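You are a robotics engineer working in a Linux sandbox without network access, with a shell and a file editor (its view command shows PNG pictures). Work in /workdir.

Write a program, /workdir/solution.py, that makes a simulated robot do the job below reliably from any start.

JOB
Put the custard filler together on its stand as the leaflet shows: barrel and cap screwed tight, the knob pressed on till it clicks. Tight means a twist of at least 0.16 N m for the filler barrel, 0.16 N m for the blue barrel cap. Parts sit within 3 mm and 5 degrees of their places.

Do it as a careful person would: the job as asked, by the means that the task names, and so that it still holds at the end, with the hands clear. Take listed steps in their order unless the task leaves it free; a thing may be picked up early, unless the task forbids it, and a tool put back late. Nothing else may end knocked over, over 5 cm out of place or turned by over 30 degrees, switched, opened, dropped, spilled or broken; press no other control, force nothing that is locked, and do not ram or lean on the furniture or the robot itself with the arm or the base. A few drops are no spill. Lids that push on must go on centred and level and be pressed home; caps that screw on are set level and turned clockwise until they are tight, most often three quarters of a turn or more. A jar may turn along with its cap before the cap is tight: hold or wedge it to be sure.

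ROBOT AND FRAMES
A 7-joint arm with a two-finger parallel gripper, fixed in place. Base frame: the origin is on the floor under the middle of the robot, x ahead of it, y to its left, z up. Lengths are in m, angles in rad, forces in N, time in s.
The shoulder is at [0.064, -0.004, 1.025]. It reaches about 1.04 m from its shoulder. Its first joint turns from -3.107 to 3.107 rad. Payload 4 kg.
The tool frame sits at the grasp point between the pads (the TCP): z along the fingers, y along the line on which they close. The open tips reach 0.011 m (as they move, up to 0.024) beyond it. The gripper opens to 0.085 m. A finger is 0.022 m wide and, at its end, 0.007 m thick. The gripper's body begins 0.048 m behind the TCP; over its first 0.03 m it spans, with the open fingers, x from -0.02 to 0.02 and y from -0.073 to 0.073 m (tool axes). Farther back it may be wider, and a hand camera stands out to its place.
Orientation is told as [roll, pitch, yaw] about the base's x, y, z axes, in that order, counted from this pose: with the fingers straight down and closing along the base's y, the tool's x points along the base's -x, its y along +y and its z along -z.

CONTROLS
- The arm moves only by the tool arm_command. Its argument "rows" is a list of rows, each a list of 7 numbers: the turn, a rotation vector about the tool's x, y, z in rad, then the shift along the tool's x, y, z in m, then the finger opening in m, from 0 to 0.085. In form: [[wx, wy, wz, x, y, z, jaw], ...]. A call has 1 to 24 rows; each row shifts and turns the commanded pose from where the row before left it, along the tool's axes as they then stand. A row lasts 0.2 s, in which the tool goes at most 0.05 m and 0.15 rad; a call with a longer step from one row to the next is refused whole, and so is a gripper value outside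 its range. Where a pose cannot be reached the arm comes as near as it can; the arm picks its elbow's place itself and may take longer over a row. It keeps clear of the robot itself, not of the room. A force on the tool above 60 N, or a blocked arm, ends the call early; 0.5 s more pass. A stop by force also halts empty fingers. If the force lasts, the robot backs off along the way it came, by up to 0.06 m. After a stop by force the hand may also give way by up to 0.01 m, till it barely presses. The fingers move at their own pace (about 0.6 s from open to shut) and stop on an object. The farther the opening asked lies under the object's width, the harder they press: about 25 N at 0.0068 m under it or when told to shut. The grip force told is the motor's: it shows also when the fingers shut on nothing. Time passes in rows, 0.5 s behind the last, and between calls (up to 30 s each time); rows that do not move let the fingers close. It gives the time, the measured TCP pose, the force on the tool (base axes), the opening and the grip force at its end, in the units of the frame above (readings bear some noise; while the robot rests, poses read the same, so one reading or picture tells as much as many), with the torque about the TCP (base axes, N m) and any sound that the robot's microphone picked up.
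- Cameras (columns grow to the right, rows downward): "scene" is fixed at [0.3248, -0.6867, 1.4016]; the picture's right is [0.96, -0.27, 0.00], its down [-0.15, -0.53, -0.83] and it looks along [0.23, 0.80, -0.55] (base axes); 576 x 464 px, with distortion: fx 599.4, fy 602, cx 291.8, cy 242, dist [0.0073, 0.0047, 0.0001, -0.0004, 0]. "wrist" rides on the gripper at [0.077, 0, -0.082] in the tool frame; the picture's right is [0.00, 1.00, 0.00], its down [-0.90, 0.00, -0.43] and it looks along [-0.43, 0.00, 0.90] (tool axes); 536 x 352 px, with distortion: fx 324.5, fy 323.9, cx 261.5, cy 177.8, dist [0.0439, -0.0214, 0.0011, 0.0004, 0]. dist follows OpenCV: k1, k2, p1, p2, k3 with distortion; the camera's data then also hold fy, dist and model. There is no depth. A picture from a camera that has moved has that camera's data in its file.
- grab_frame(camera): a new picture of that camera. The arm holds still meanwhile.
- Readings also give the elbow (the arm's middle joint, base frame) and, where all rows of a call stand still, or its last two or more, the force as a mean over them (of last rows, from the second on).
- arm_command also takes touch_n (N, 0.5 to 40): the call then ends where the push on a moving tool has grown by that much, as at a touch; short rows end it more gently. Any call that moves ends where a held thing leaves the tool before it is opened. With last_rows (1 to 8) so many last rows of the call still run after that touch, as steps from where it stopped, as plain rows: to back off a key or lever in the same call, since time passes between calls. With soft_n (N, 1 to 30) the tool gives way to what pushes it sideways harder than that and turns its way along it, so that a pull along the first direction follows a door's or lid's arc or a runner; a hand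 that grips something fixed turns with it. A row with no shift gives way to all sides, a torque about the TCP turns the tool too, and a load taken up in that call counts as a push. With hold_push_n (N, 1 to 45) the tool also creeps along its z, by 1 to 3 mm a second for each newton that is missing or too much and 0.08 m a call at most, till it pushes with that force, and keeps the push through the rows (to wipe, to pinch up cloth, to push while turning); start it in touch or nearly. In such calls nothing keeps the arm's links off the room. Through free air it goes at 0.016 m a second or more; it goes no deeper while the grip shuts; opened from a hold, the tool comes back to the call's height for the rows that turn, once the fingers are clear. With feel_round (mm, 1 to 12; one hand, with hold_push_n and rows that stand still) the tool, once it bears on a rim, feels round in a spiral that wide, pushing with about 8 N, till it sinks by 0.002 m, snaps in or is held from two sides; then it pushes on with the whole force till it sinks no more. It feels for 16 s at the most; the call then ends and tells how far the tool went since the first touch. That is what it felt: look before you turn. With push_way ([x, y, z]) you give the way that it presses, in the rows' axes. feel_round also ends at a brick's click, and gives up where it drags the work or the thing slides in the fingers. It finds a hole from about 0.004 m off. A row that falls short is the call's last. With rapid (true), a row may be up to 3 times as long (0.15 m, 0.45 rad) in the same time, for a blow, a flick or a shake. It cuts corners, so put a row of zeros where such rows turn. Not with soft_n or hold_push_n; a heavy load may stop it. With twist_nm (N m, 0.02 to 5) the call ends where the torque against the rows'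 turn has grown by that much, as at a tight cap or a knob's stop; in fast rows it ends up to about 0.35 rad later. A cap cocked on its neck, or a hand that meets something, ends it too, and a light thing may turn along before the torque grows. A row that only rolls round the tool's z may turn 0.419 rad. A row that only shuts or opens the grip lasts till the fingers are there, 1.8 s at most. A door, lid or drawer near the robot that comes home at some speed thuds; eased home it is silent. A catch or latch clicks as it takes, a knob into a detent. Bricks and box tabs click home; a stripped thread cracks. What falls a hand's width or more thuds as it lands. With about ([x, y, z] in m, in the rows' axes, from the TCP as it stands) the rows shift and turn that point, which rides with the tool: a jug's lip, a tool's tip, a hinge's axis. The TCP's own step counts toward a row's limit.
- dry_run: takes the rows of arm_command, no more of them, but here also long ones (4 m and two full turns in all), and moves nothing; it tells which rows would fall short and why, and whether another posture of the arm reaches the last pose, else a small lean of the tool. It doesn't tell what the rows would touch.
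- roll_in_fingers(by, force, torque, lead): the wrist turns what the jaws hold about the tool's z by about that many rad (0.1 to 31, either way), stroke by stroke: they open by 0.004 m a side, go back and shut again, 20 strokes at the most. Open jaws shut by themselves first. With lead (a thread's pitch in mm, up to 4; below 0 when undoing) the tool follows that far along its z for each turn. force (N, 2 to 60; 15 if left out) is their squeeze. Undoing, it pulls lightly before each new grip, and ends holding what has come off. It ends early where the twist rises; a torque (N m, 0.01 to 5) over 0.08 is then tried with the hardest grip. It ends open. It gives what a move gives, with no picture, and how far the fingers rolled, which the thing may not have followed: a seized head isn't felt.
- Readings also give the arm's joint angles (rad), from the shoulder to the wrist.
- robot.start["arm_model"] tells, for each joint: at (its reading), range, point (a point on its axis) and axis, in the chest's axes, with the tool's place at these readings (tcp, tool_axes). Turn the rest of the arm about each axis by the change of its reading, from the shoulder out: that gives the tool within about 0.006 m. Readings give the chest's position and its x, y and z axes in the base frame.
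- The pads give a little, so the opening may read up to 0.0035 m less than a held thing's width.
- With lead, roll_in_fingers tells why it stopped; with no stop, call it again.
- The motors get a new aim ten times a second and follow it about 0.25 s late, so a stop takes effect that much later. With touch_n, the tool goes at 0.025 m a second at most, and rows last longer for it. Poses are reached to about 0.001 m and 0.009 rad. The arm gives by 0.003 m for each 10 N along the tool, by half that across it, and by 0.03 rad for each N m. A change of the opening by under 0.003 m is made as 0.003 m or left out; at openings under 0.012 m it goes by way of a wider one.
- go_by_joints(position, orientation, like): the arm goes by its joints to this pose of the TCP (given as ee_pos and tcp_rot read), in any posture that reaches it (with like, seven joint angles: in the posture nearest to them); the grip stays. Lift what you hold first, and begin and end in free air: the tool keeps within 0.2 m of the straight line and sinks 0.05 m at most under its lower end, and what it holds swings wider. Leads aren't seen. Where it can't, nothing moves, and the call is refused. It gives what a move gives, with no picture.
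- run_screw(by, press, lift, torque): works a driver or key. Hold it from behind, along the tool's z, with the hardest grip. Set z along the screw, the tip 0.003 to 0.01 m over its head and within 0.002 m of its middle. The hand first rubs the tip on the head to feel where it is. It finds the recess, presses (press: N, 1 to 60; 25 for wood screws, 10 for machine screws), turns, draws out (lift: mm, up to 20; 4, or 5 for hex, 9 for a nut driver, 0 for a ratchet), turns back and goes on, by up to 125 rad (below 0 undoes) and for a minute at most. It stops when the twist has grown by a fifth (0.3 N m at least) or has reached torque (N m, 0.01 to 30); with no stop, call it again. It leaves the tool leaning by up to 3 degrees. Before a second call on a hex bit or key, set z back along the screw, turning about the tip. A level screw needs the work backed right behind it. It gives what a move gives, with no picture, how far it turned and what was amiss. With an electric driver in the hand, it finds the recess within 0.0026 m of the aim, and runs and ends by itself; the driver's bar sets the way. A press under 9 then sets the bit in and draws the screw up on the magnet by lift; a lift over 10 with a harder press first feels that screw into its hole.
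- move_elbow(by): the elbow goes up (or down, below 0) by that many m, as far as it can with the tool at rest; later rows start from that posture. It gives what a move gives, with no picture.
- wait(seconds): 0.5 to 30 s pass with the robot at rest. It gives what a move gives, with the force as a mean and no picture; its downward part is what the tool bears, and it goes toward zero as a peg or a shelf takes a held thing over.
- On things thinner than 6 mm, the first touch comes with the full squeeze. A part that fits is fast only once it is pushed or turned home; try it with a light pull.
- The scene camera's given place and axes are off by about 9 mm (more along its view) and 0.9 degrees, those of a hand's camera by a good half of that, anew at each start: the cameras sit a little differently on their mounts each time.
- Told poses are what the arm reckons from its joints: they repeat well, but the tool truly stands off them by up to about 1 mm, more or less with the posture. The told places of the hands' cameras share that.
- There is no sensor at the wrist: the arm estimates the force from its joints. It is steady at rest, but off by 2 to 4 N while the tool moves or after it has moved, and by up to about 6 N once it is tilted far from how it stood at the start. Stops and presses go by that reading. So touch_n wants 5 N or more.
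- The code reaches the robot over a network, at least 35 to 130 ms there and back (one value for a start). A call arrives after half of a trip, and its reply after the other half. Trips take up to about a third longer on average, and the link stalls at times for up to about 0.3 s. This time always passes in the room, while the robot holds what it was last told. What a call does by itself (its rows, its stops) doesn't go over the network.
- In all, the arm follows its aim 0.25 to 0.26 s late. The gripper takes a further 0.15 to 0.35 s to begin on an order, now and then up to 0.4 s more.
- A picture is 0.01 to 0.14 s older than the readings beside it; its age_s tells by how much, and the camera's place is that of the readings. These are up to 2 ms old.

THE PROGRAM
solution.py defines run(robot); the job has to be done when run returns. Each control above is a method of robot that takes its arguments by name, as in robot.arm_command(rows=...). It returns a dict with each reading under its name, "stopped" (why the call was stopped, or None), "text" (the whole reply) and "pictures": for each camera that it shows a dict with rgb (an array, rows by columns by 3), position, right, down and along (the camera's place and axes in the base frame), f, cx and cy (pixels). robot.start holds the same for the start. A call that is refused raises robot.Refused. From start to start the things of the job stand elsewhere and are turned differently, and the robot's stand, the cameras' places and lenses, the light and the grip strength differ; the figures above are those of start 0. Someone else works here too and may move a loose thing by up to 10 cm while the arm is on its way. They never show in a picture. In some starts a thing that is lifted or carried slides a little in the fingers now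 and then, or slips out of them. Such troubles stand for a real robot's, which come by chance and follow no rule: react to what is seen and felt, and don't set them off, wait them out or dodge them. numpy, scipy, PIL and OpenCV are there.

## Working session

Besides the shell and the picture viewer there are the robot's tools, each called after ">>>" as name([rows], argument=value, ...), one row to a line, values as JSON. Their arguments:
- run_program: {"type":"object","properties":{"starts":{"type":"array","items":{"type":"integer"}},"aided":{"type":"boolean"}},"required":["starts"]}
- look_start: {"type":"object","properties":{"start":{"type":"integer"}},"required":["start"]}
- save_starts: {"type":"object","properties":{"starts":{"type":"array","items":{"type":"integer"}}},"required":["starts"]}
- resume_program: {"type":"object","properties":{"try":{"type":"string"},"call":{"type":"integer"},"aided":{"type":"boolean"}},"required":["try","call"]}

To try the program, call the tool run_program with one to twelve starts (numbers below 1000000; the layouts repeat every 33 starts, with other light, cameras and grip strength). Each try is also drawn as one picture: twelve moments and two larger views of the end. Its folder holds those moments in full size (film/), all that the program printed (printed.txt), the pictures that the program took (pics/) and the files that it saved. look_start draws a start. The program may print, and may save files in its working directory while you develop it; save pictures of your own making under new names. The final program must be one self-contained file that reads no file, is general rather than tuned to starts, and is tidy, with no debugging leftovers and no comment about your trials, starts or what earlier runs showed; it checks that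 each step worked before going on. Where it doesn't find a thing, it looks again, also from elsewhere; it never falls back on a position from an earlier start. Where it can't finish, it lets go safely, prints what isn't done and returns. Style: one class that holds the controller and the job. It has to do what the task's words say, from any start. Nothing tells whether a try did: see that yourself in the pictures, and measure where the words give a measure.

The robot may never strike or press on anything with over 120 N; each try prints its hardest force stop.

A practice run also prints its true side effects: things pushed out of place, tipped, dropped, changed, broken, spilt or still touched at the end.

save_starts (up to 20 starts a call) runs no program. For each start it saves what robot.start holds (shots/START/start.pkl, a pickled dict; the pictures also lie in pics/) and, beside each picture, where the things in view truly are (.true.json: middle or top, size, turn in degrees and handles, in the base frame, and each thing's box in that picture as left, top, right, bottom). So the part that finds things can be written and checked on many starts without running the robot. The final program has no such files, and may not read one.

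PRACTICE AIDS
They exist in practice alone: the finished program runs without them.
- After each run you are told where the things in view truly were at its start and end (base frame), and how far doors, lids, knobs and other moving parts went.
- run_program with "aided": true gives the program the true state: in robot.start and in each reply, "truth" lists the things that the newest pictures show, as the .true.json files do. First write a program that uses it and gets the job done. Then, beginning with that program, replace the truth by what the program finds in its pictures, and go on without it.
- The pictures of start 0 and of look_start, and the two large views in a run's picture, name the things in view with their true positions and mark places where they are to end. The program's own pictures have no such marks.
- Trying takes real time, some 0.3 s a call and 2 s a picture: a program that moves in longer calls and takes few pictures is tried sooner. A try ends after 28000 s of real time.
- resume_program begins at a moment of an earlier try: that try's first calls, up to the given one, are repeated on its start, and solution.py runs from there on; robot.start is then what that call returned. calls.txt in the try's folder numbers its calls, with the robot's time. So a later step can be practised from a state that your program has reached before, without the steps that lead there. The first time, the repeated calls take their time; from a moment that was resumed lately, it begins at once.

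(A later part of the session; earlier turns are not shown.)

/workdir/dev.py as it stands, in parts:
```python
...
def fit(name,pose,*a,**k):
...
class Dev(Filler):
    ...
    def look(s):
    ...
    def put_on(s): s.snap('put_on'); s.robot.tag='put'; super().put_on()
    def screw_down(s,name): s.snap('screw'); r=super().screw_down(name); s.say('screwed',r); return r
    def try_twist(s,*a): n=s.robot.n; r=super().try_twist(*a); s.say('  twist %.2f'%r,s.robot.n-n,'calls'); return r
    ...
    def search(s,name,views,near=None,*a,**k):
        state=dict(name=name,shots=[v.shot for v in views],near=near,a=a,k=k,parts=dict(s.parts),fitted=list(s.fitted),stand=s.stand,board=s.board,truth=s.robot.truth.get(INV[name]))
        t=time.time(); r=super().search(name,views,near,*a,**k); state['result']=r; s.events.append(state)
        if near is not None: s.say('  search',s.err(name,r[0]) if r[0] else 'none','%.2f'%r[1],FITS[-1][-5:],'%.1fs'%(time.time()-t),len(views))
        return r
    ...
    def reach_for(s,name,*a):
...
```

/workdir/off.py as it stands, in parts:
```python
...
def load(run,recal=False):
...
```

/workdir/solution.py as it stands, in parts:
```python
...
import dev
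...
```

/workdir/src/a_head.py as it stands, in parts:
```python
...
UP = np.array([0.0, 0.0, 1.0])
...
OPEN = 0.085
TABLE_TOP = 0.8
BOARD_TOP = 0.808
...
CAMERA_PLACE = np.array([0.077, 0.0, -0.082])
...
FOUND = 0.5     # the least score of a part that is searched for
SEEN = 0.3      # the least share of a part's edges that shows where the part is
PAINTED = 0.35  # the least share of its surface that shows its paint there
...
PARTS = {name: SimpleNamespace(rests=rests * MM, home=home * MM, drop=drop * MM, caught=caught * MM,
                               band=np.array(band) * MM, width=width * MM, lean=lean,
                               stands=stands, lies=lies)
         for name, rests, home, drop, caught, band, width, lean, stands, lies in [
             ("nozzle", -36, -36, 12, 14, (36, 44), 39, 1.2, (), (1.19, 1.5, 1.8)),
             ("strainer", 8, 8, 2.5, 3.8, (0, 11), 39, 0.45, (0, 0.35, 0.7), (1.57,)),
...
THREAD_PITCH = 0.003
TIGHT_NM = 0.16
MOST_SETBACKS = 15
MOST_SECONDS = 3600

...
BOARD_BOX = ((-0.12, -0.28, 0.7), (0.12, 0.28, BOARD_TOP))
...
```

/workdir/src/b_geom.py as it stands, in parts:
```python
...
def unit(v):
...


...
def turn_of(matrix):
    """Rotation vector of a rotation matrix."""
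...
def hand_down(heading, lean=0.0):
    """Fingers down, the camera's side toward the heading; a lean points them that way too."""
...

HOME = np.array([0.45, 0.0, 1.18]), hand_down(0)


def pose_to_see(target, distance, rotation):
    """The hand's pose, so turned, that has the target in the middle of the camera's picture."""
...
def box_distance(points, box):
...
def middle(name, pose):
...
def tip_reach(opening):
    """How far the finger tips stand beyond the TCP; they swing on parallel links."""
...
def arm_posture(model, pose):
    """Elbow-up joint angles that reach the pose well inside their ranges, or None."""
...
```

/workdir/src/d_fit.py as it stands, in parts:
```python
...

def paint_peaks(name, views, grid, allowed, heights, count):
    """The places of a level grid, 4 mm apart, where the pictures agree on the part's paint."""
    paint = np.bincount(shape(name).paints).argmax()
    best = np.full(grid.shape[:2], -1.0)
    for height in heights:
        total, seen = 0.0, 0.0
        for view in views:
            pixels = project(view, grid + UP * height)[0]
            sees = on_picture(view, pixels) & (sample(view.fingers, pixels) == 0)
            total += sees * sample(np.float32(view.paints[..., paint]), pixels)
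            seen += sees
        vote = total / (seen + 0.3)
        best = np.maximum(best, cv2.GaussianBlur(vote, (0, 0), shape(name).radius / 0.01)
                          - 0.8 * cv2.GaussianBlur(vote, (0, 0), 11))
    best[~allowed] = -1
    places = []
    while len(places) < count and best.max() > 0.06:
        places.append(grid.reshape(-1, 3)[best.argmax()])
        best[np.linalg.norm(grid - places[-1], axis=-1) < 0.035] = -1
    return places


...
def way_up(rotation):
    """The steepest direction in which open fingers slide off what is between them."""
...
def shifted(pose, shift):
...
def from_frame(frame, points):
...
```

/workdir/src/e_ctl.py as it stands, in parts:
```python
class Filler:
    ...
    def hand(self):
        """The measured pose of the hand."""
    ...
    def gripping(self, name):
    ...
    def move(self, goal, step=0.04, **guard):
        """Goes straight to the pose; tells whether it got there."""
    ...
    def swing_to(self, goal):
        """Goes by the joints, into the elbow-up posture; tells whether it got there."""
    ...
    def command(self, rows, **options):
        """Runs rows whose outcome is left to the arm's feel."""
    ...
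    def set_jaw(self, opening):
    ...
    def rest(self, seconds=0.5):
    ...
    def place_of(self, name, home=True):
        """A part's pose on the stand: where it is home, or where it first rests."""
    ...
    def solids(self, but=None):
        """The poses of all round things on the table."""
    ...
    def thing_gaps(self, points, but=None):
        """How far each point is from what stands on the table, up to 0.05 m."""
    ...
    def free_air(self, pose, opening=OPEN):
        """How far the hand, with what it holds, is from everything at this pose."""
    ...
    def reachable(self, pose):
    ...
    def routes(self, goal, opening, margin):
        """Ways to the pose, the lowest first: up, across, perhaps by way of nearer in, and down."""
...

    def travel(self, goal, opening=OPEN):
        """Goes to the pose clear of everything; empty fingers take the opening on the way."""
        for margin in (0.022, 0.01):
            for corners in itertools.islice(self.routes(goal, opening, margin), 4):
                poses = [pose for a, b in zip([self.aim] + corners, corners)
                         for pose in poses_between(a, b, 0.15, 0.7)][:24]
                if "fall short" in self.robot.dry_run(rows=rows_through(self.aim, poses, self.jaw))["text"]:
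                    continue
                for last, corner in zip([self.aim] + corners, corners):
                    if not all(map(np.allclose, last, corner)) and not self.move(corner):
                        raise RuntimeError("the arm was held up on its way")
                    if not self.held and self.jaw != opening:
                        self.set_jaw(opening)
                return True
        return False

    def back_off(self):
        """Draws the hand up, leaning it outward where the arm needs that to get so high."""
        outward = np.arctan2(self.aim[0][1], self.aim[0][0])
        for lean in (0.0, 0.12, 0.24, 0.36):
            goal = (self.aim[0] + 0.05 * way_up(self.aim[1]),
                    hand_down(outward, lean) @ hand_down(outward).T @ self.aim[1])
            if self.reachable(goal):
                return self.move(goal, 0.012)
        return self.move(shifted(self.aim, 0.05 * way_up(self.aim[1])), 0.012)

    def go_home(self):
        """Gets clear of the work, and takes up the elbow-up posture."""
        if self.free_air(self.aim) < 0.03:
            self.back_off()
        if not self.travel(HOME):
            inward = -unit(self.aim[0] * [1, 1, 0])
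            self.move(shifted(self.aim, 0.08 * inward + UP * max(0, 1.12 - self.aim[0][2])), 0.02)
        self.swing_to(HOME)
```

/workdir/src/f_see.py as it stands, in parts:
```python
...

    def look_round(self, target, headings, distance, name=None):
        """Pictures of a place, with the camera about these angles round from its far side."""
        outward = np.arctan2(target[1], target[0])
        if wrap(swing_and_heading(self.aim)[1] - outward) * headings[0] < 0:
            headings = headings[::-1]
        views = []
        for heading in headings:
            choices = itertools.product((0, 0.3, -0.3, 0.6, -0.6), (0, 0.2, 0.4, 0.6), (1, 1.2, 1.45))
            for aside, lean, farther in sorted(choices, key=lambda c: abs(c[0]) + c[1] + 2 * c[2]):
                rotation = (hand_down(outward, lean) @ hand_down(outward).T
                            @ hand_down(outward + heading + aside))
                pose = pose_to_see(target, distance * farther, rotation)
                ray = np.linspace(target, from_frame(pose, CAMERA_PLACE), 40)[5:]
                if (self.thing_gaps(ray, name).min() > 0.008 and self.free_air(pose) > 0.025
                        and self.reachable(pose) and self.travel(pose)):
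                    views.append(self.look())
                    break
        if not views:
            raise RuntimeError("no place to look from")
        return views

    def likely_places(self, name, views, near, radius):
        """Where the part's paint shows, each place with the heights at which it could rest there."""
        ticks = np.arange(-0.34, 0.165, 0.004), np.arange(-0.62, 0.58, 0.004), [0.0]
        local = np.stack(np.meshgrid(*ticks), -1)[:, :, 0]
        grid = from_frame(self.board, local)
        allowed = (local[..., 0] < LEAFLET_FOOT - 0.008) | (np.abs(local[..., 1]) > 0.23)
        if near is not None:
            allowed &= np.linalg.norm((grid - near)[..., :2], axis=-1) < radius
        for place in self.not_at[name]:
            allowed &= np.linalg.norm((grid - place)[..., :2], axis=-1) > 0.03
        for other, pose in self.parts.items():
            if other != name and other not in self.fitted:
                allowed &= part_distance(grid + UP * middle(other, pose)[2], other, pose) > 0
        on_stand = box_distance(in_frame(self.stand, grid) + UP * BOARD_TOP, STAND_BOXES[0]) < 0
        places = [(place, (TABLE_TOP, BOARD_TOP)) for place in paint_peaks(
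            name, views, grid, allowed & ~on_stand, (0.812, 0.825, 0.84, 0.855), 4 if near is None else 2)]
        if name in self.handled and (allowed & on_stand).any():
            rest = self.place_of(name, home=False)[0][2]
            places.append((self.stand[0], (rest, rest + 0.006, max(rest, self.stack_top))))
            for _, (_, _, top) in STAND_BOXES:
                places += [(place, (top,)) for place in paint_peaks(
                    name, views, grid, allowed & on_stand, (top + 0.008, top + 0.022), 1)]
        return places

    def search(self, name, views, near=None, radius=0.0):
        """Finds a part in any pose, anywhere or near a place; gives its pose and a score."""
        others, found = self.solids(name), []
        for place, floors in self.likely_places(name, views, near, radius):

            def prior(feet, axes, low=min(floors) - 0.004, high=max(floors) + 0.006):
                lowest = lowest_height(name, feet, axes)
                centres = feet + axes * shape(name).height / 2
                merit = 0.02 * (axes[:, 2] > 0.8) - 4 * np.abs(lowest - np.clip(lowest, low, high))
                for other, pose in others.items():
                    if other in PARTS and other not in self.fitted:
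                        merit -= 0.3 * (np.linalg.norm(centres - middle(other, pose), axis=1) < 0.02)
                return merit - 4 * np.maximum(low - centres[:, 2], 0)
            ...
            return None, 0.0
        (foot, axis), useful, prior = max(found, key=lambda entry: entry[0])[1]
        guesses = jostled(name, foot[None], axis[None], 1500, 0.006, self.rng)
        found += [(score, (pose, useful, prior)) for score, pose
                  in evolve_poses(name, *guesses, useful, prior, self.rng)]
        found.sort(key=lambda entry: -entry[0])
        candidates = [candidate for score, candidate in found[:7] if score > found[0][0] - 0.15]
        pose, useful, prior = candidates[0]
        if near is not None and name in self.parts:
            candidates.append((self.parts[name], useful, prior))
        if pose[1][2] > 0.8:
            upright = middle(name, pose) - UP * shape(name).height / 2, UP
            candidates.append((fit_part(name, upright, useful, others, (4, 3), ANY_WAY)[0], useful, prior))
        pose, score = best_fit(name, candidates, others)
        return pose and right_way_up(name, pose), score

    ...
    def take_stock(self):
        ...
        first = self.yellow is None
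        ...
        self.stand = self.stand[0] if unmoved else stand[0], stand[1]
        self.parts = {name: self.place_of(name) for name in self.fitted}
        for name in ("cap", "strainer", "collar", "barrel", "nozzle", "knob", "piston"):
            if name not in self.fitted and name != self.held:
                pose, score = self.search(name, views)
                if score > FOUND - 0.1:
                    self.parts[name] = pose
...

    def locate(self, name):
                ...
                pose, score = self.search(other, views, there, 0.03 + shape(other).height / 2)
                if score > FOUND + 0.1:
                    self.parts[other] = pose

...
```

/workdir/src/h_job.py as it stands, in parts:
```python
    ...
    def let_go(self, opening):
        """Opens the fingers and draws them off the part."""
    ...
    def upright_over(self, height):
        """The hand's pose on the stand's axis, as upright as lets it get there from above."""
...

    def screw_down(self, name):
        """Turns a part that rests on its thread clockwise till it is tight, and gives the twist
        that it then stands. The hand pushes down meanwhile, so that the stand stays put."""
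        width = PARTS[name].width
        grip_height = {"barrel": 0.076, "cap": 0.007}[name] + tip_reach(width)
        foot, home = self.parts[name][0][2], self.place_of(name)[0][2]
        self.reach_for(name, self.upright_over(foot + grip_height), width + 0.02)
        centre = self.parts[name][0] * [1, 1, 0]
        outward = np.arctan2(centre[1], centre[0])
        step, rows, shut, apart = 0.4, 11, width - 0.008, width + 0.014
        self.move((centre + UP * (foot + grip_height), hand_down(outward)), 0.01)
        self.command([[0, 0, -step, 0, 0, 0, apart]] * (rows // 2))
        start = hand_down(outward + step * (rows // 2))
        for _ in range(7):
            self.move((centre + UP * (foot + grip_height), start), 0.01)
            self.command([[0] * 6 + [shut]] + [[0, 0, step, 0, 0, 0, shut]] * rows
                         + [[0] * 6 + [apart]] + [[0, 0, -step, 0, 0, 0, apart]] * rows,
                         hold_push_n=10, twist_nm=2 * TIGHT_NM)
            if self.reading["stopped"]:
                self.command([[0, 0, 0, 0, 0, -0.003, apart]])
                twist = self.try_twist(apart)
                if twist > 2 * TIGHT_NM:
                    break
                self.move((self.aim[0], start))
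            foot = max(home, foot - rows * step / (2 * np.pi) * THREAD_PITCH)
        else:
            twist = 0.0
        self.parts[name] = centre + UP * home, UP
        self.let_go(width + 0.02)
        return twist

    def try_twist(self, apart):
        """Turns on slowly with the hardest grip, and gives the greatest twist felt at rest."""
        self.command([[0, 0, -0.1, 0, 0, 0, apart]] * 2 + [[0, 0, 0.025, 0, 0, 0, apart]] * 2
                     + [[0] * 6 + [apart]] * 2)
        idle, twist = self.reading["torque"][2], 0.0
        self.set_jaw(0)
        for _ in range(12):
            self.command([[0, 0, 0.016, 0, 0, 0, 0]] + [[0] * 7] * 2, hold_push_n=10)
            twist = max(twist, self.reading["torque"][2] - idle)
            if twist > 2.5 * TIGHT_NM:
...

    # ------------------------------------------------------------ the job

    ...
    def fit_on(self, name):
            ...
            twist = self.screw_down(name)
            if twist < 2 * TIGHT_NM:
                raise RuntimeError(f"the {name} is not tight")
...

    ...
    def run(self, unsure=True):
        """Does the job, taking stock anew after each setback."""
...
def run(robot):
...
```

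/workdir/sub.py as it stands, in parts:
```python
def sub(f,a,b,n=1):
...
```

```bash
cd /workdir; cat runs/020_start0/log.txt | cut -c1-420
```

```text
[-0.006 -0.048 -0.001  1.498 -0.013  0.392  0.013]
 move True [-1.34  0.36 -1.86  1.47 -2.   -0.66  2.34] swing True [-0.06 -0.05 -0.05  1.5  -0.05  0.39  0.05]
 home True [-0.04  0.19 -0.05  1.22  0.01  1.73 -0.01] 179.0
 high [-0.06 -0.04 -0.05  1.49 -0.03  0.4   0.04]
flip True [-0.36 -0.04 -0.32  1.5   3.01 -0.39 -3.01] True [-2.35 -0.47 -1.63  1.19  2.65 -1.88 -2.59]
 direct True [-0.2  -0.04 -0.18  1.5  -0.06  0.39  0.06]
 home True [-0.01  0.19 -0.01  1.22  0.    1.74  0.  ] 209.9
 high [-0.02 -0.05 -0.01  1.5  -0.02  0.4   0.02]
flip True [ 0.17 -0.05  0.15  1.51 -3.06 -0.39  3.06] True [ 2.24 -0.57  1.44  1.25 -2.54 -1.9   2.54]
 move True [ 1.78 -0.47  1.11  1.52 -1.84 -0.8   2.26] swing True [ 0.07 -0.05  0.07  1.5   0.    0.39 -0.  ]
 home True [-0.    0.19  0.    1.22  0.    1.74 -0.  ] 242.9
 high [-0.01 -0.05 -0.    1.49 -0.02  0.4   0.02]
flip True [-1.51  0.21 -1.78  1.47 -2.39 -0.48  2.58] True [-0.8   0.52 -1.51  1.19 -2.6  -1.87  2.62]
 direct True [-0.01 -0.05 -0.    1.5  -0.04  0.39  0.04]
 home True [-0.    0.19  0.    1.22 -0.    1.73  0.01] 270.2
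 high [-0.01 -0.05 -0.01  1.5  -0.01  0.39  0.02]
flip True [ 1.17 -0.15  1.    1.52  0.49  0.43 -0.37] True [ 0.85  0.32  1.29  1.24 -0.32  1.8   0.35]
 move True [ 1.14 -0.14  0.97  1.52  0.47  0.43 -0.36] swing True [ 0.11 -0.05  0.11  1.5   0.    0.39  0.  ]
 home True [-0.    0.19  0.    1.21  0.    1.74  0.  ] 290.3
 high [-0.01 -0.05 -0.01  1.49 -0.01  0.4   0.  ]
real 221 s, cpu 1 s
```

```bash
cd /workdir; cp dev_solution.py solution.py; python - <<'E'
from sub import sub
sub('b_geom.py','''HOME = np.array([0.45, 0.0, 1.18]), hand_down(0)
''','''HOME = np.array([0.45, 0.0, 1.18]), hand_down(0)
WRIST_STRAIGHT = np.array([0.65, 0.0, 1.4]), hand_down(0, 1.3)
''')
sub('e_ctl.py','''    def travel(self, goal, opening=OPEN):
        """Goes to the pose clear of everything; empty fingers take the opening on the way."""
''','''    def travel(self, goal, opening=OPEN):
        """Goes to the pose, by way of home if the wrist has flipped; tells whether it got there."""
        arrived = self.follow_route(goal, opening)
        posture = arm_posture(self.arm, self.aim)
        if self.reading["joint angles"][5] < 0 and posture is not None and posture[5] > 0.5:
            self.go_home()
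            arrived = self.follow_route(goal, opening)
        return arrived

    def follow_route(self, goal, opening=OPEN):
        """Goes to the pose clear of everything; empty fingers take the opening on the way."""
''')
sub('e_ctl.py','itertools.islice(self.routes(goal, opening, margin), 4)','itertools.islice(self.routes(goal, opening, margin), 3)')
sub('e_ctl.py','''        if not self.travel(HOME):
            inward = -unit(self.aim[0] * [1, 1, 0])
            self.move(shifted(self.aim, 0.08 * inward + UP * max(0, 1.12 - self.aim[0][2])), 0.02)
        self.swing_to(HOME)
''','''        if not self.follow_route(HOME):
            inward = -unit(self.aim[0] * [1, 1, 0])
            self.move(shifted(self.aim, 0.08 * inward + UP * max(0, 1.15 - self.aim[0][2])), 0.02)
        if not self.swing_to(HOME) and self.aim[0][2] > 1.13:
            if not self.swing_to(WRIST_STRAIGHT):
                self.move(WRIST_STRAIGHT)
                self.swing_to(WRIST_STRAIGHT)
            self.swing_to(HOME)
''')
sub('f_see.py','''        views = []
        for heading in headings:
            choices = itertools.product((0, 0.3, -0.3, 0.6, -0.6), (0, 0.2, 0.4, 0.6), (1, 1.2, 1.45))
            for aside, lean, farther in sorted(choices, key=lambda c: abs(c[0]) + c[1] + 2 * c[2]):
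                rotation = (hand_down(outward, lean) @ hand_down(outward).T
                            @ hand_down(outward + heading + aside))
                pose = pose_to_see(target, distance * farther, rotation)
                ray = np.linspace(target, from_frame(pose, CAMERA_PLACE), 40)[5:]
                if (self.thing_gaps(ray, name).min() > 0.008 and self.free_air(pose) > 0.025
                        and self.reachable(pose) and self.travel(pose)):
                    views.append(self.look())
                    break
        if not views:
''','''        views = []
        for heading in headings:
            if any(map(self.travel, itertools.islice(self.viewpoints(target, heading, distance, name), 6))):
                views.append(self.look())
        if not views:
''')
sub('f_see.py','''    def look_round(self,''','''    def viewpoints(self, target, heading, distance, name):
        """Poses with a free sight of a place, the nearest to this heading and distance first."""
        outward = np.arctan2(target[1], target[0])
        choices = itertools.product((0, 0.3, -0.3, 0.6, -0.6), (0, 0.2, 0.4, 0.6), (1, 1.2, 1.45))
        for aside, lean, farther in sorted(choices, key=lambda c: abs(c[0]) + c[1] + 2 * c[2]):
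            rotation = leaning_out(hand_down(outward + heading + aside), outward, lean)
            pose = pose_to_see(target, distance * farther, rotation)
            ray = np.linspace(target, from_frame(pose, CAMERA_PLACE), 40)[5:]
            if self.thing_gaps(ray, name).min() > 0.008 and self.free_air(pose) > 0.025 and self.reachable(pose):
                yield pose

    def look_round(self,''')
sub('b_geom.py','''HOME = np''','''def leaning_out(rotation, heading, lean):
    return hand_down(heading, lean) @ hand_down(heading).T @ rotation


HOME = np''')
sub('e_ctl.py','''            goal = (self.aim[0] + 0.05 * way_up(self.aim[1]),
                    hand_down(outward, lean) @ hand_down(outward).T @ self.aim[1])
''','''            goal = self.aim[0] + 0.05 * way_up(self.aim[1]), leaning_out(self.aim[1], outward, lean)
''')
# search
sub('d_fit.py','''def paint_peaks(name, views, grid, allowed, heights, count):
    """The places of a level grid, 4 mm apart, where the pictures agree on the part's paint."""''','''def paint_peaks(name, views, grid, chance, heights, count):
    """The places of a level grid, 4 mm apart, where the pictures agree on the part's paint;
    those with the best chance first."""''')
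sub('d_fit.py','''    best[~allowed] = -1
    places = []
    while len(places) < count and best.max() > 0.06:
''','''    best = (best > 0.06) * best * chance
    places = []
    while len(places) < count and best.max() > 0:
''')
sub('f_see.py','''        places = [(place, (TABLE_TOP, BOARD_TOP)) for place in paint_peaks(
            name, views, grid, allowed & ~on_stand, (0.812, 0.825, 0.84, 0.855), 4 if near is None else 2)]
        if name in self.handled''','''        chance = (allowed & ~on_stand) / (1 + (np.maximum(box_distance(local + UP * 0.8, BOARD_BOX), 0) / 0.1) ** 2)
        places = [(place, (TABLE_TOP, BOARD_TOP)) for place in paint_peaks(
            name, views, grid, chance, (0.812, 0.825, 0.84, 0.855), 12 if near is None else 2)]
        if name in self.handled''')
sub('f_see.py','''        others, found = self.solids(name), []
        for place, floors in self.likely_places(name, views, near, radius):
''','''        places, best = self.likely_places(name, views, near, radius), (None, 0.0)
        for first in range(0, len(places), 4):
            if best[1] < SURE:
                best = max(best, self.search_at(name, views, places[first:first + 4]), key=lambda fit: fit[1])
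        return best

    def search_at(self, name, views, places):
        others, found = self.solids(name), []
        for place, floors in places:
''')
sub('f_see.py','if near is not None and name in self.parts:','if name in self.parts:')
sub('f_see.py','score > FOUND + 0.1:','score > SURE:')
sub('a_head.py','''SEEN = 0.3 ''','''SURE = 0.6      # the score at which the search need not go on
SEEN = 0.3 ''')
sub('f_see.py','''        self.parts = {name: self.place_of(name) for name in self.fitted}
        for name in ("cap", "strainer", "collar", "barrel", "nozzle", "knob", "piston"):
            if name not in self.fitted and name != self.held:
                pose, score = self.search(name, views)
''','''        former, self.parts = self.parts, {name: self.place_of(name) for name in self.fitted}
        for name in ("cap", "strainer", "collar", "barrel", "nozzle", "knob", "piston"):
            if name not in self.fitted and name != self.held:
                pose, score = None, 0.0
                if name in former:
                    pose, score = self.search(name, views, middle(name, former[name]), 0.04)
                if score < SURE:
                    pose, score = max((pose, score), self.search(name, views), key=lambda fit: fit[1])
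''')
# screwing
s=open('src/h_job.py').read()
i=s.index('    def screw_down'); j=s.index('    # ------------------------------------------------------------ the job')
s=s[:i]+'''    def screw_down(self, name):
        """Turns a part that rests on its thread clockwise till it is tight, and gives the twist
        that it then stands. The hand pushes down meanwhile, so that the stand stays put.

        The felt twist is noisy, so before the thread's end it has to be felt twice running.
        """
        part = PARTS[name]
        grip_height = {"barrel": 0.076, "cap": 0.007}[name] + tip_reach(part.width)
        foot, home = self.parts[name][0][2], self.place_of(name)[0][2]
        self.reach_for(name, self.upright_over(foot + grip_height), part.width + 0.02)
        centre = self.parts[name][0] * [1, 1, 0]
        outward = np.arctan2(centre[1], centre[0])
        step, rows, shut, apart = 0.4, 11, part.width - 0.008, part.width + 0.014
        self.move((centre + UP * (foot + grip_height), hand_down(outward)), 0.01)
        start = hand_down(outward + step * (rows // 2))
        thread = 2 * np.pi * (part.rests - part.home) / THREAD_PITCH
        turned, twists = 0.0, [0.0, 0.0]
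        while min(twists[-1 if turned > thread - 0.2 else -2:]) < FIRM_NM:
            if turned > thread + 3 * step * rows or len(twists) > 20:
                break
            height = max(home, foot - turned / (2 * np.pi) * THREAD_PITCH) + grip_height
            self.move((centre + UP * height, start), 0.01)
            self.command([[0] * 6 + [shut]] + [[0, 0, step, 0, 0, 0, shut]] * rows
                         + [[0] * 6 + [apart]] + [[0, 0, -step, 0, 0, 0, apart]] * rows,
                         hold_push_n=10, twist_nm=2 * TIGHT_NM)
            stopped, gripped = self.reading["stopped"], self.gripping(name)
            turned += (turn_of(start.T @ self.hand[1])[2] + 0.2) % (2 * np.pi) - 0.2 if gripped else step * rows
            twists.append(self.try_twist(name, apart) if stopped or turned > thread else 0.0)
        self.parts[name] = centre + UP * home, UP
        self.let_go(part.width + 0.02)
        return twists[-1]

    def try_twist(self, name, apart):
        """Grips anew, turns on slowly with the hardest grip, and gives the twist felt at rest."""
        self.command([[0, 0, 0, 0, 0, -0.003, apart]])
        self.command([[0, 0, -0.1, 0, 0, 0, apart]] * 2 + [[0, 0, 0.025, 0, 0, 0, apart]] * 2
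                     + [[0] * 6 + [apart]] * 2)
        idle = self.reading["torque"][2]
        self.set_jaw(0)
        if not self.gripping(name):
            raise RuntimeError(f"the {name} is not between the fingers")
        idle, twists = (idle + self.reading["torque"][2]) / 2, []
        while len(twists) < 12 and max(twists, default=0) < 2.5 * TIGHT_NM:
            self.command([[0, 0, 0.016, 0, 0, 0, 0]] + [[0] * 7] * 2, hold_push_n=10)
            twists.append(self.reading["torque"][2] - idle)
        self.command([[0, 0, 0, 0, 0, -0.003, apart]])
        return np.mean(sorted(twists)[len(twists) // 2:])

'''+s[j:]
open('src/h_job.py','w').write(s)
sub('h_job.py','if twist < 2 * TIGHT_NM:','if twist < FIRM_NM:')
sub('a_head.py','TIGHT_NM = 0.16\n','TIGHT_NM = 0.16\nFIRM_NM = 1.5 * TIGHT_NM\n')
E
./build.sh; sed -i "s/if near is not None: s.say('  search'/if near is not None and s.robot.tag!='survey': s.say('  search'/" dev.py
cat > t26.py <<'E'
"""regression of the global search on all surveys of runs"""
from off import *
from multiprocessing import Pool
cv2.setNumThreads(1)
def job(run):
    c,V,D=load(run); out=[]; t0=time.time(); k=0
    for e in D['events']:
        if e['near'] is not None or max(e['shots'])>=len(V) or e['truth'] is None or e['name'] not in sys.argv[2].split(','): continue
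        k+=1
        if k>int(sys.argv[3]): break
        n=e['name']; c.__dict__.update({k:e[k] for k in('board','stand','parts','fitted')}); pose,s=c.search(n,[V[i] for i in e['shots']])
        err=np.linalg.norm(middle(n,pose)-e['truth']['centre'])*1000 if pose else np.nan
        out.append(f"{n[:3]} {s*100:.0f} {err:.0f}"+('' if err<4 else '!!'))
    return run[5:]+' '+', '.join(out)+' %.0fs'%(time.time()-t0)
with Pool(2) as p:
    for o in p.imap(job,sorted(glob.glob(sys.argv[1]))): print(o,flush=True)
E
time OMP_NUM_THREADS=1 timeout 550 python t26.py 'runs/018_*' barrel,piston,knob 12
```

```text
018_start0 bar 86 1, kno 75 0, pis 80 0, bar 69 0, kno 72 0, pis 78 0, bar 70 0, kno 74 1, pis 86 1, bar 69 1, kno 73 0, pis 77 1 43s
018_start1 bar 80 1, kno 72 1, pis 73 1, bar 68 1, kno 72 1, pis 83 0, bar 69 1, kno 73 1, pis 83 0, bar 73 1, kno 73 1, pis 79 0 40s
018_start12 bar 70 2, kno 60 3, pis 76 1 20s
018_start17 bar 78 1, kno 62 1, pis 77 1 10s
018_start19 bar 81 1, kno 69 1, pis 70 1 9s
018_start2 bar 82 1, kno 75 1, pis 72 1 9s
018_start21 bar 75 0, kno 83 1, pis 81 0 14s
018_start4 bar 80 2, kno 75 2, pis 80 2 11s
018_start6 bar 79 1, kno 61 1, pis 69 0, bar 72 1, kno 62 5!!, pis 69 0 22s
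018_start7 bar 81 1, kno 78 1, pis 76 1, bar 82 2, kno 79 1, pis 81 1, bar 68 2, kno 79 1, pis 78 1, bar 67 1, kno 80 1, pis 80 1 33s
018_start8 bar 72 1, kno 64 1, pis 74 1 11s
018_start9 bar 85 1, kno 71 1, pis 76 0, bar 40 226!!, kno 72 1, pis 75 0, kno 70 1 22s
real	2m39.388s
user	4m44.145s
sys	0m7.071s
```

```bash
cd /workdir && ls && cat build.sh && wc -l src/*.py filler.py && cat solution.py && cat dev.py
```

```text
__pycache__
build.sh
dev.py
dev0.py
dev_solution.py
filler.py
off.py
pics
runs
shots
solution.py
src
start0
sub.py
t1.py
t10.py
t11.py
t12.py
t13.py
t14.py
t15.py
t16.py
t17.py
t18.py
t19.py
t2.py
t20.py
t21.py
t22.py
t23.py
t24.py
t25.py
t26.py
t3.py
t4.py
t5.py
t6.py
t7.py
t8.py
t9.py
t_b.py
t_cal.py
t_f.py
t_h.py
v
#!/bin/sh
cd /workdir; cat src/[a-z]_*.py > filler.py
    91 src/a_head.py
   226 src/b_geom.py
   152 src/c_vision.py
   372 src/d_fit.py
   230 src/e_ctl.py
   306 src/f_see.py
   121 src/g_plan.py
   320 src/h_job.py
  1818 filler.py
  3636 total
import sys; sys.path.insert(0,'/workdir')
import dev
def run(robot): dev.main(robot)
import sys, pickle, time, traceback, numpy as np
import filler
from filler import *
np.set_printoptions(precision=3,suppress=True,linewidth=200)
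NAMES={'brass nozzle':'nozzle','green strainer':'strainer','filler barrel':'barrel','piston rod':'piston','blue barrel cap':'cap','red stop collar':'collar','black push knob':'knob'}
INV={v:k for k,v in NAMES.items()}
class Spy:
    """logs every call and keeps the pictures"""
    limit=2300
    def __init__(s,robot):
        s._r=robot; s.start=robot.start; s.Refused=robot.Refused; s.shots=[]; s.last=robot.start; s.n=0; s.tag=''; s.truth={t['name']:t for t in robot.start.get('truth',[])}
        s.f=open('calls.log','w')
    def __getattr__(s,name):
        fn=getattr(s._r,name)
        def call(**kw):
            if s.last.get('time_s',0)>s.limit: raise KeyError('dev time limit')
            try: r=fn(**kw)
            except s.Refused as e:
                print('   ! refused',s.n,name,str(e)[:300]); s.f.write(f'- refused {name} {e}\n'); raise
            s.n+=1
            for t in r.get('truth',[]): s.truth[t['name']]=t
            if name=='grab_frame':
                pic=dict(r['pictures'][kw['camera']]); pic['png']=cv2.imencode('.png',pic.pop('rgb'))[1]
                s.shots.append(dict(pic=pic,reading={k:s.last[k] for k in('ee_pos','tcp_rot','opening','time_s')},truth=r.get('truth'),tag=s.tag,cam=kw['camera'],n=s.n))
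                s.f.write(f'{s.n} shot {len(s.shots)-1} {s.tag}\n')
            elif name=='dry_run':
                if 'short' in r['text']: s.f.write(f'{s.n} dry {r["text"][:300]}\n')
            else:
                s.last=r
                std=('time_s','ee_pos','tcp_rot','force','mean force','torque','opening','grip_force','joint angles','elbow','joints allow','chest','stops so far')
                extra=[l for l in r['text'].split('\n') if not l.startswith(std)]
                k={a:(len(b) if a=='rows' else b) for a,b in kw.items() if a not in('like','orientation','position','push_way')}
                s.f.write(f"{s.n} {name[:4]} {k} t={r['time_s']} p={r['ee_pos']} r={r['tcp_rot']} F={r['force']} T={r['torque']} o={r['opening']} g={r['grip_force']} J={np.round(r.get('joint angles',[]),2).tolist()} {' | '.join(extra)}\n")
                if any(w in r['text'] for w in('heard','limit','left the tool','out of reach','blocked')) or 'feel_round' in kw: print('   !',s.n,' | '.join(extra)[:200])
            s.f.flush(); return r
        return call
    def save(s,**kw):
        pickle.dump(dict(start=s.start,shots=s.shots,**kw),open('shots.pkl','wb'))
FITS=[]
_fit=filler.fit_part
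def fit(name,pose,*a,**k):
    p,s=_fit(name,pose,*a,**k); FITS.append(f"{name[:3]} d{((middle(name,p)-middle(name,pose))*1000).round(1)} {np.degrees(angle_between(p[1],pose[1])):.1f}d s{s:.2f}"); return p,s
filler.fit_part=fit
class Dev(Filler):
    events=[]
    def err(s,n,pose=None):
        t=s.robot.truth.get(INV[n]); pose=pose or s.parts.get(n)
        if pose is None: return f'{n[:3]} NONE'
        if t is None: return f'{n[:3]} at {middle(n,pose)} {np.degrees(angle_between(pose[1],UP)):.0f}'
        e=np.linalg.norm(middle(n,pose)-t['centre'])*1000; a=np.degrees(angle_between(pose[1],UP)); dt=a-t['tilt']
        if n=='collar': dt=min(a,180-a)-min(t['tilt'],180-t['tilt'])
        return f"{n[:3]} {e:.1f}mm,{dt:.0f}d"+(' !!' if e>3 or abs(dt)>6 else '')
    def say(s,*a): print(f"{s.robot.n} t{s.reading['time_s']:.0f}",*a)
    def look(s):
        v=super().look(); v.shot=len(s.robot.shots)-1; return v
    states={}
    def snap(s,label):
        import copy; s.states[s.robot.n]=(label,copy.deepcopy({k:v for k,v in s.__dict__.items() if k not in('robot','reading')}))
    def fit_on(s,name): s.snap('fit_on '+name); s.say('=====',name); super().fit_on(name)
    def stand_barrel_up(s):
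        if not s.handled: s.snap('barrel up')
        super().stand_barrel_up()
    def put_on(s): s.snap('put_on'); s.robot.tag='put'; super().put_on()
    def screw_down(s,name): s.snap('screw'); r=super().screw_down(name); s.say('screwed',r); return r
    def try_twist(s,*a): n=s.robot.n; r=super().try_twist(*a); s.say('  twist %.2f'%r,s.robot.n-n,'calls'); return r
    def free_hand(s): s.snap('free_hand'); s.say('free hand',s.held); super().free_hand()
    def take_stock(s):
        s.snap('take_stock'); s.robot.tag='survey'; super().take_stock(); t=s.robot.truth.get('filler stand')
        s.say('found',', '.join(s.err(n) for n in PARTS if n not in s.fitted),'board',s.board[0][:2],np.degrees(turn_of(s.board[1])[2]).round(),np.degrees(turn_of(s.stand[1])[2]).round(),'stand',s.stand[0][:2])
    def search(s,name,views,near=None,*a,**k):
        state=dict(name=name,shots=[v.shot for v in views],near=near,a=a,k=k,parts=dict(s.parts),fitted=list(s.fitted),stand=s.stand,board=s.board,truth=s.robot.truth.get(INV[name]))
        t=time.time(); r=super().search(name,views,near,*a,**k); state['result']=r; s.events.append(state)
        if near is not None and s.robot.tag!='survey': s.say('  search',s.err(name,r[0]) if r[0] else 'none','%.2f'%r[1],FITS[-1][-5:],'%.1fs'%(time.time()-t),len(views))
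        return r
    def locate(s,name):
        s.robot.tag='locate '+name; super().locate(name); s.say('located',s.err(name))
    def choose_grip(s,name,goals,*a):
        t=time.time(); r=super().choose_grip(name,goals,*a)
        if r: g=to_hand(r[0],s.parts[name]); s.say('grip',name,'goals',len(goals or []),f"lean {np.degrees(np.arctan2(g[1][0],-g[1][2])):.0f} tilt {np.degrees(angle_between(r[0][1][:,2],-UP)):.0f} head {np.degrees(swing_and_heading(r[0])[1]):.0f} foot {g[0]*1000} open {r[1]*1000:.0f} {time.time()-t:.1f}s")
        else: s.say('NO grip',name,len(goals or []),f'{time.time()-t:.1f}s')
        return r
    def reach_for(s,name,*a):
        s.robot.tag='reach '+name
        try: super().reach_for(name,*a)
        finally: s.say('  reach',FITS[-1])
    def measure_grip(s,view):
        k=len(FITS); before=s.grip; r=super().measure_grip(view); s.robot.shots[view.shot].update(tag='held '+s.held,grip=before); s.say('  held',FITS[k:k+1],'%.1f'%(r*1000),s.err(s.held,to_base(view.hand,s.grip))); return r
    def settle_stand(s,*a,**k):
        k0=len(FITS); r=super().settle_stand(*a,**k); t=s.robot.truth.get('filler stand'); s.say("  stand",max(FITS[k0:],key=lambda f:f[-4:]),((s.stand[0]-(t['centre'] if t else 0))[:2]*1000).round(1)); return r
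    def lower_onto(s,name,hand):
        n=s.robot.n; r=super().lower_onto(name,hand); s.say('  lower',name,r,((s.hand[0]-hand[0])*1000).round(1),s.robot.n-n,'calls'); return r
    def height_on_stand(s,name,home):
        s.robot.tag='check '+name; k=len(FITS); r=super().height_on_stand(name,home); t=s.robot.truth.get(INV[name]); s.say('check',name,r and round(r*1000,1),FITS[k:],t and (t['centre'],t['tilt'])); return r
def main(robot,resume=None,action=None):
    sys.stdout=open('log.txt','w',buffering=1); t=time.time()
    r=Spy(robot)
    if resume:
        D=pickle.load(open(f'/workdir/runs/{resume[0]}/shots.pkl','rb')); r.start=dict(D['start']); r.start.update({k:v for k,v in robot.start.items() if k!='arm_model'}); r.n=resume[1]; r.truth={**D['truth'],**r.truth}
    c=Dev(r)
    try:
        if resume:
            label=''
            if resume[1] in D.get('states',{}): label,state=D['states'][resume[1]]; c.__dict__.update(state)
            if 'opening' not in robot.start: c.reading=r.wait(seconds=0.5)
            if action: action(c,D)
            else: c.run(label in('free_hand','take_stock'))
        else: c.run()
    except Exception: traceback.print_exc(file=sys.stdout)
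    print('real %.0f s, cpu %.0f s'%(time.time()-t,time.process_time()))
    r.save(truth=r.truth,mount=c.mount,yellow=c.yellow,events=c.events,states=c.states)
```

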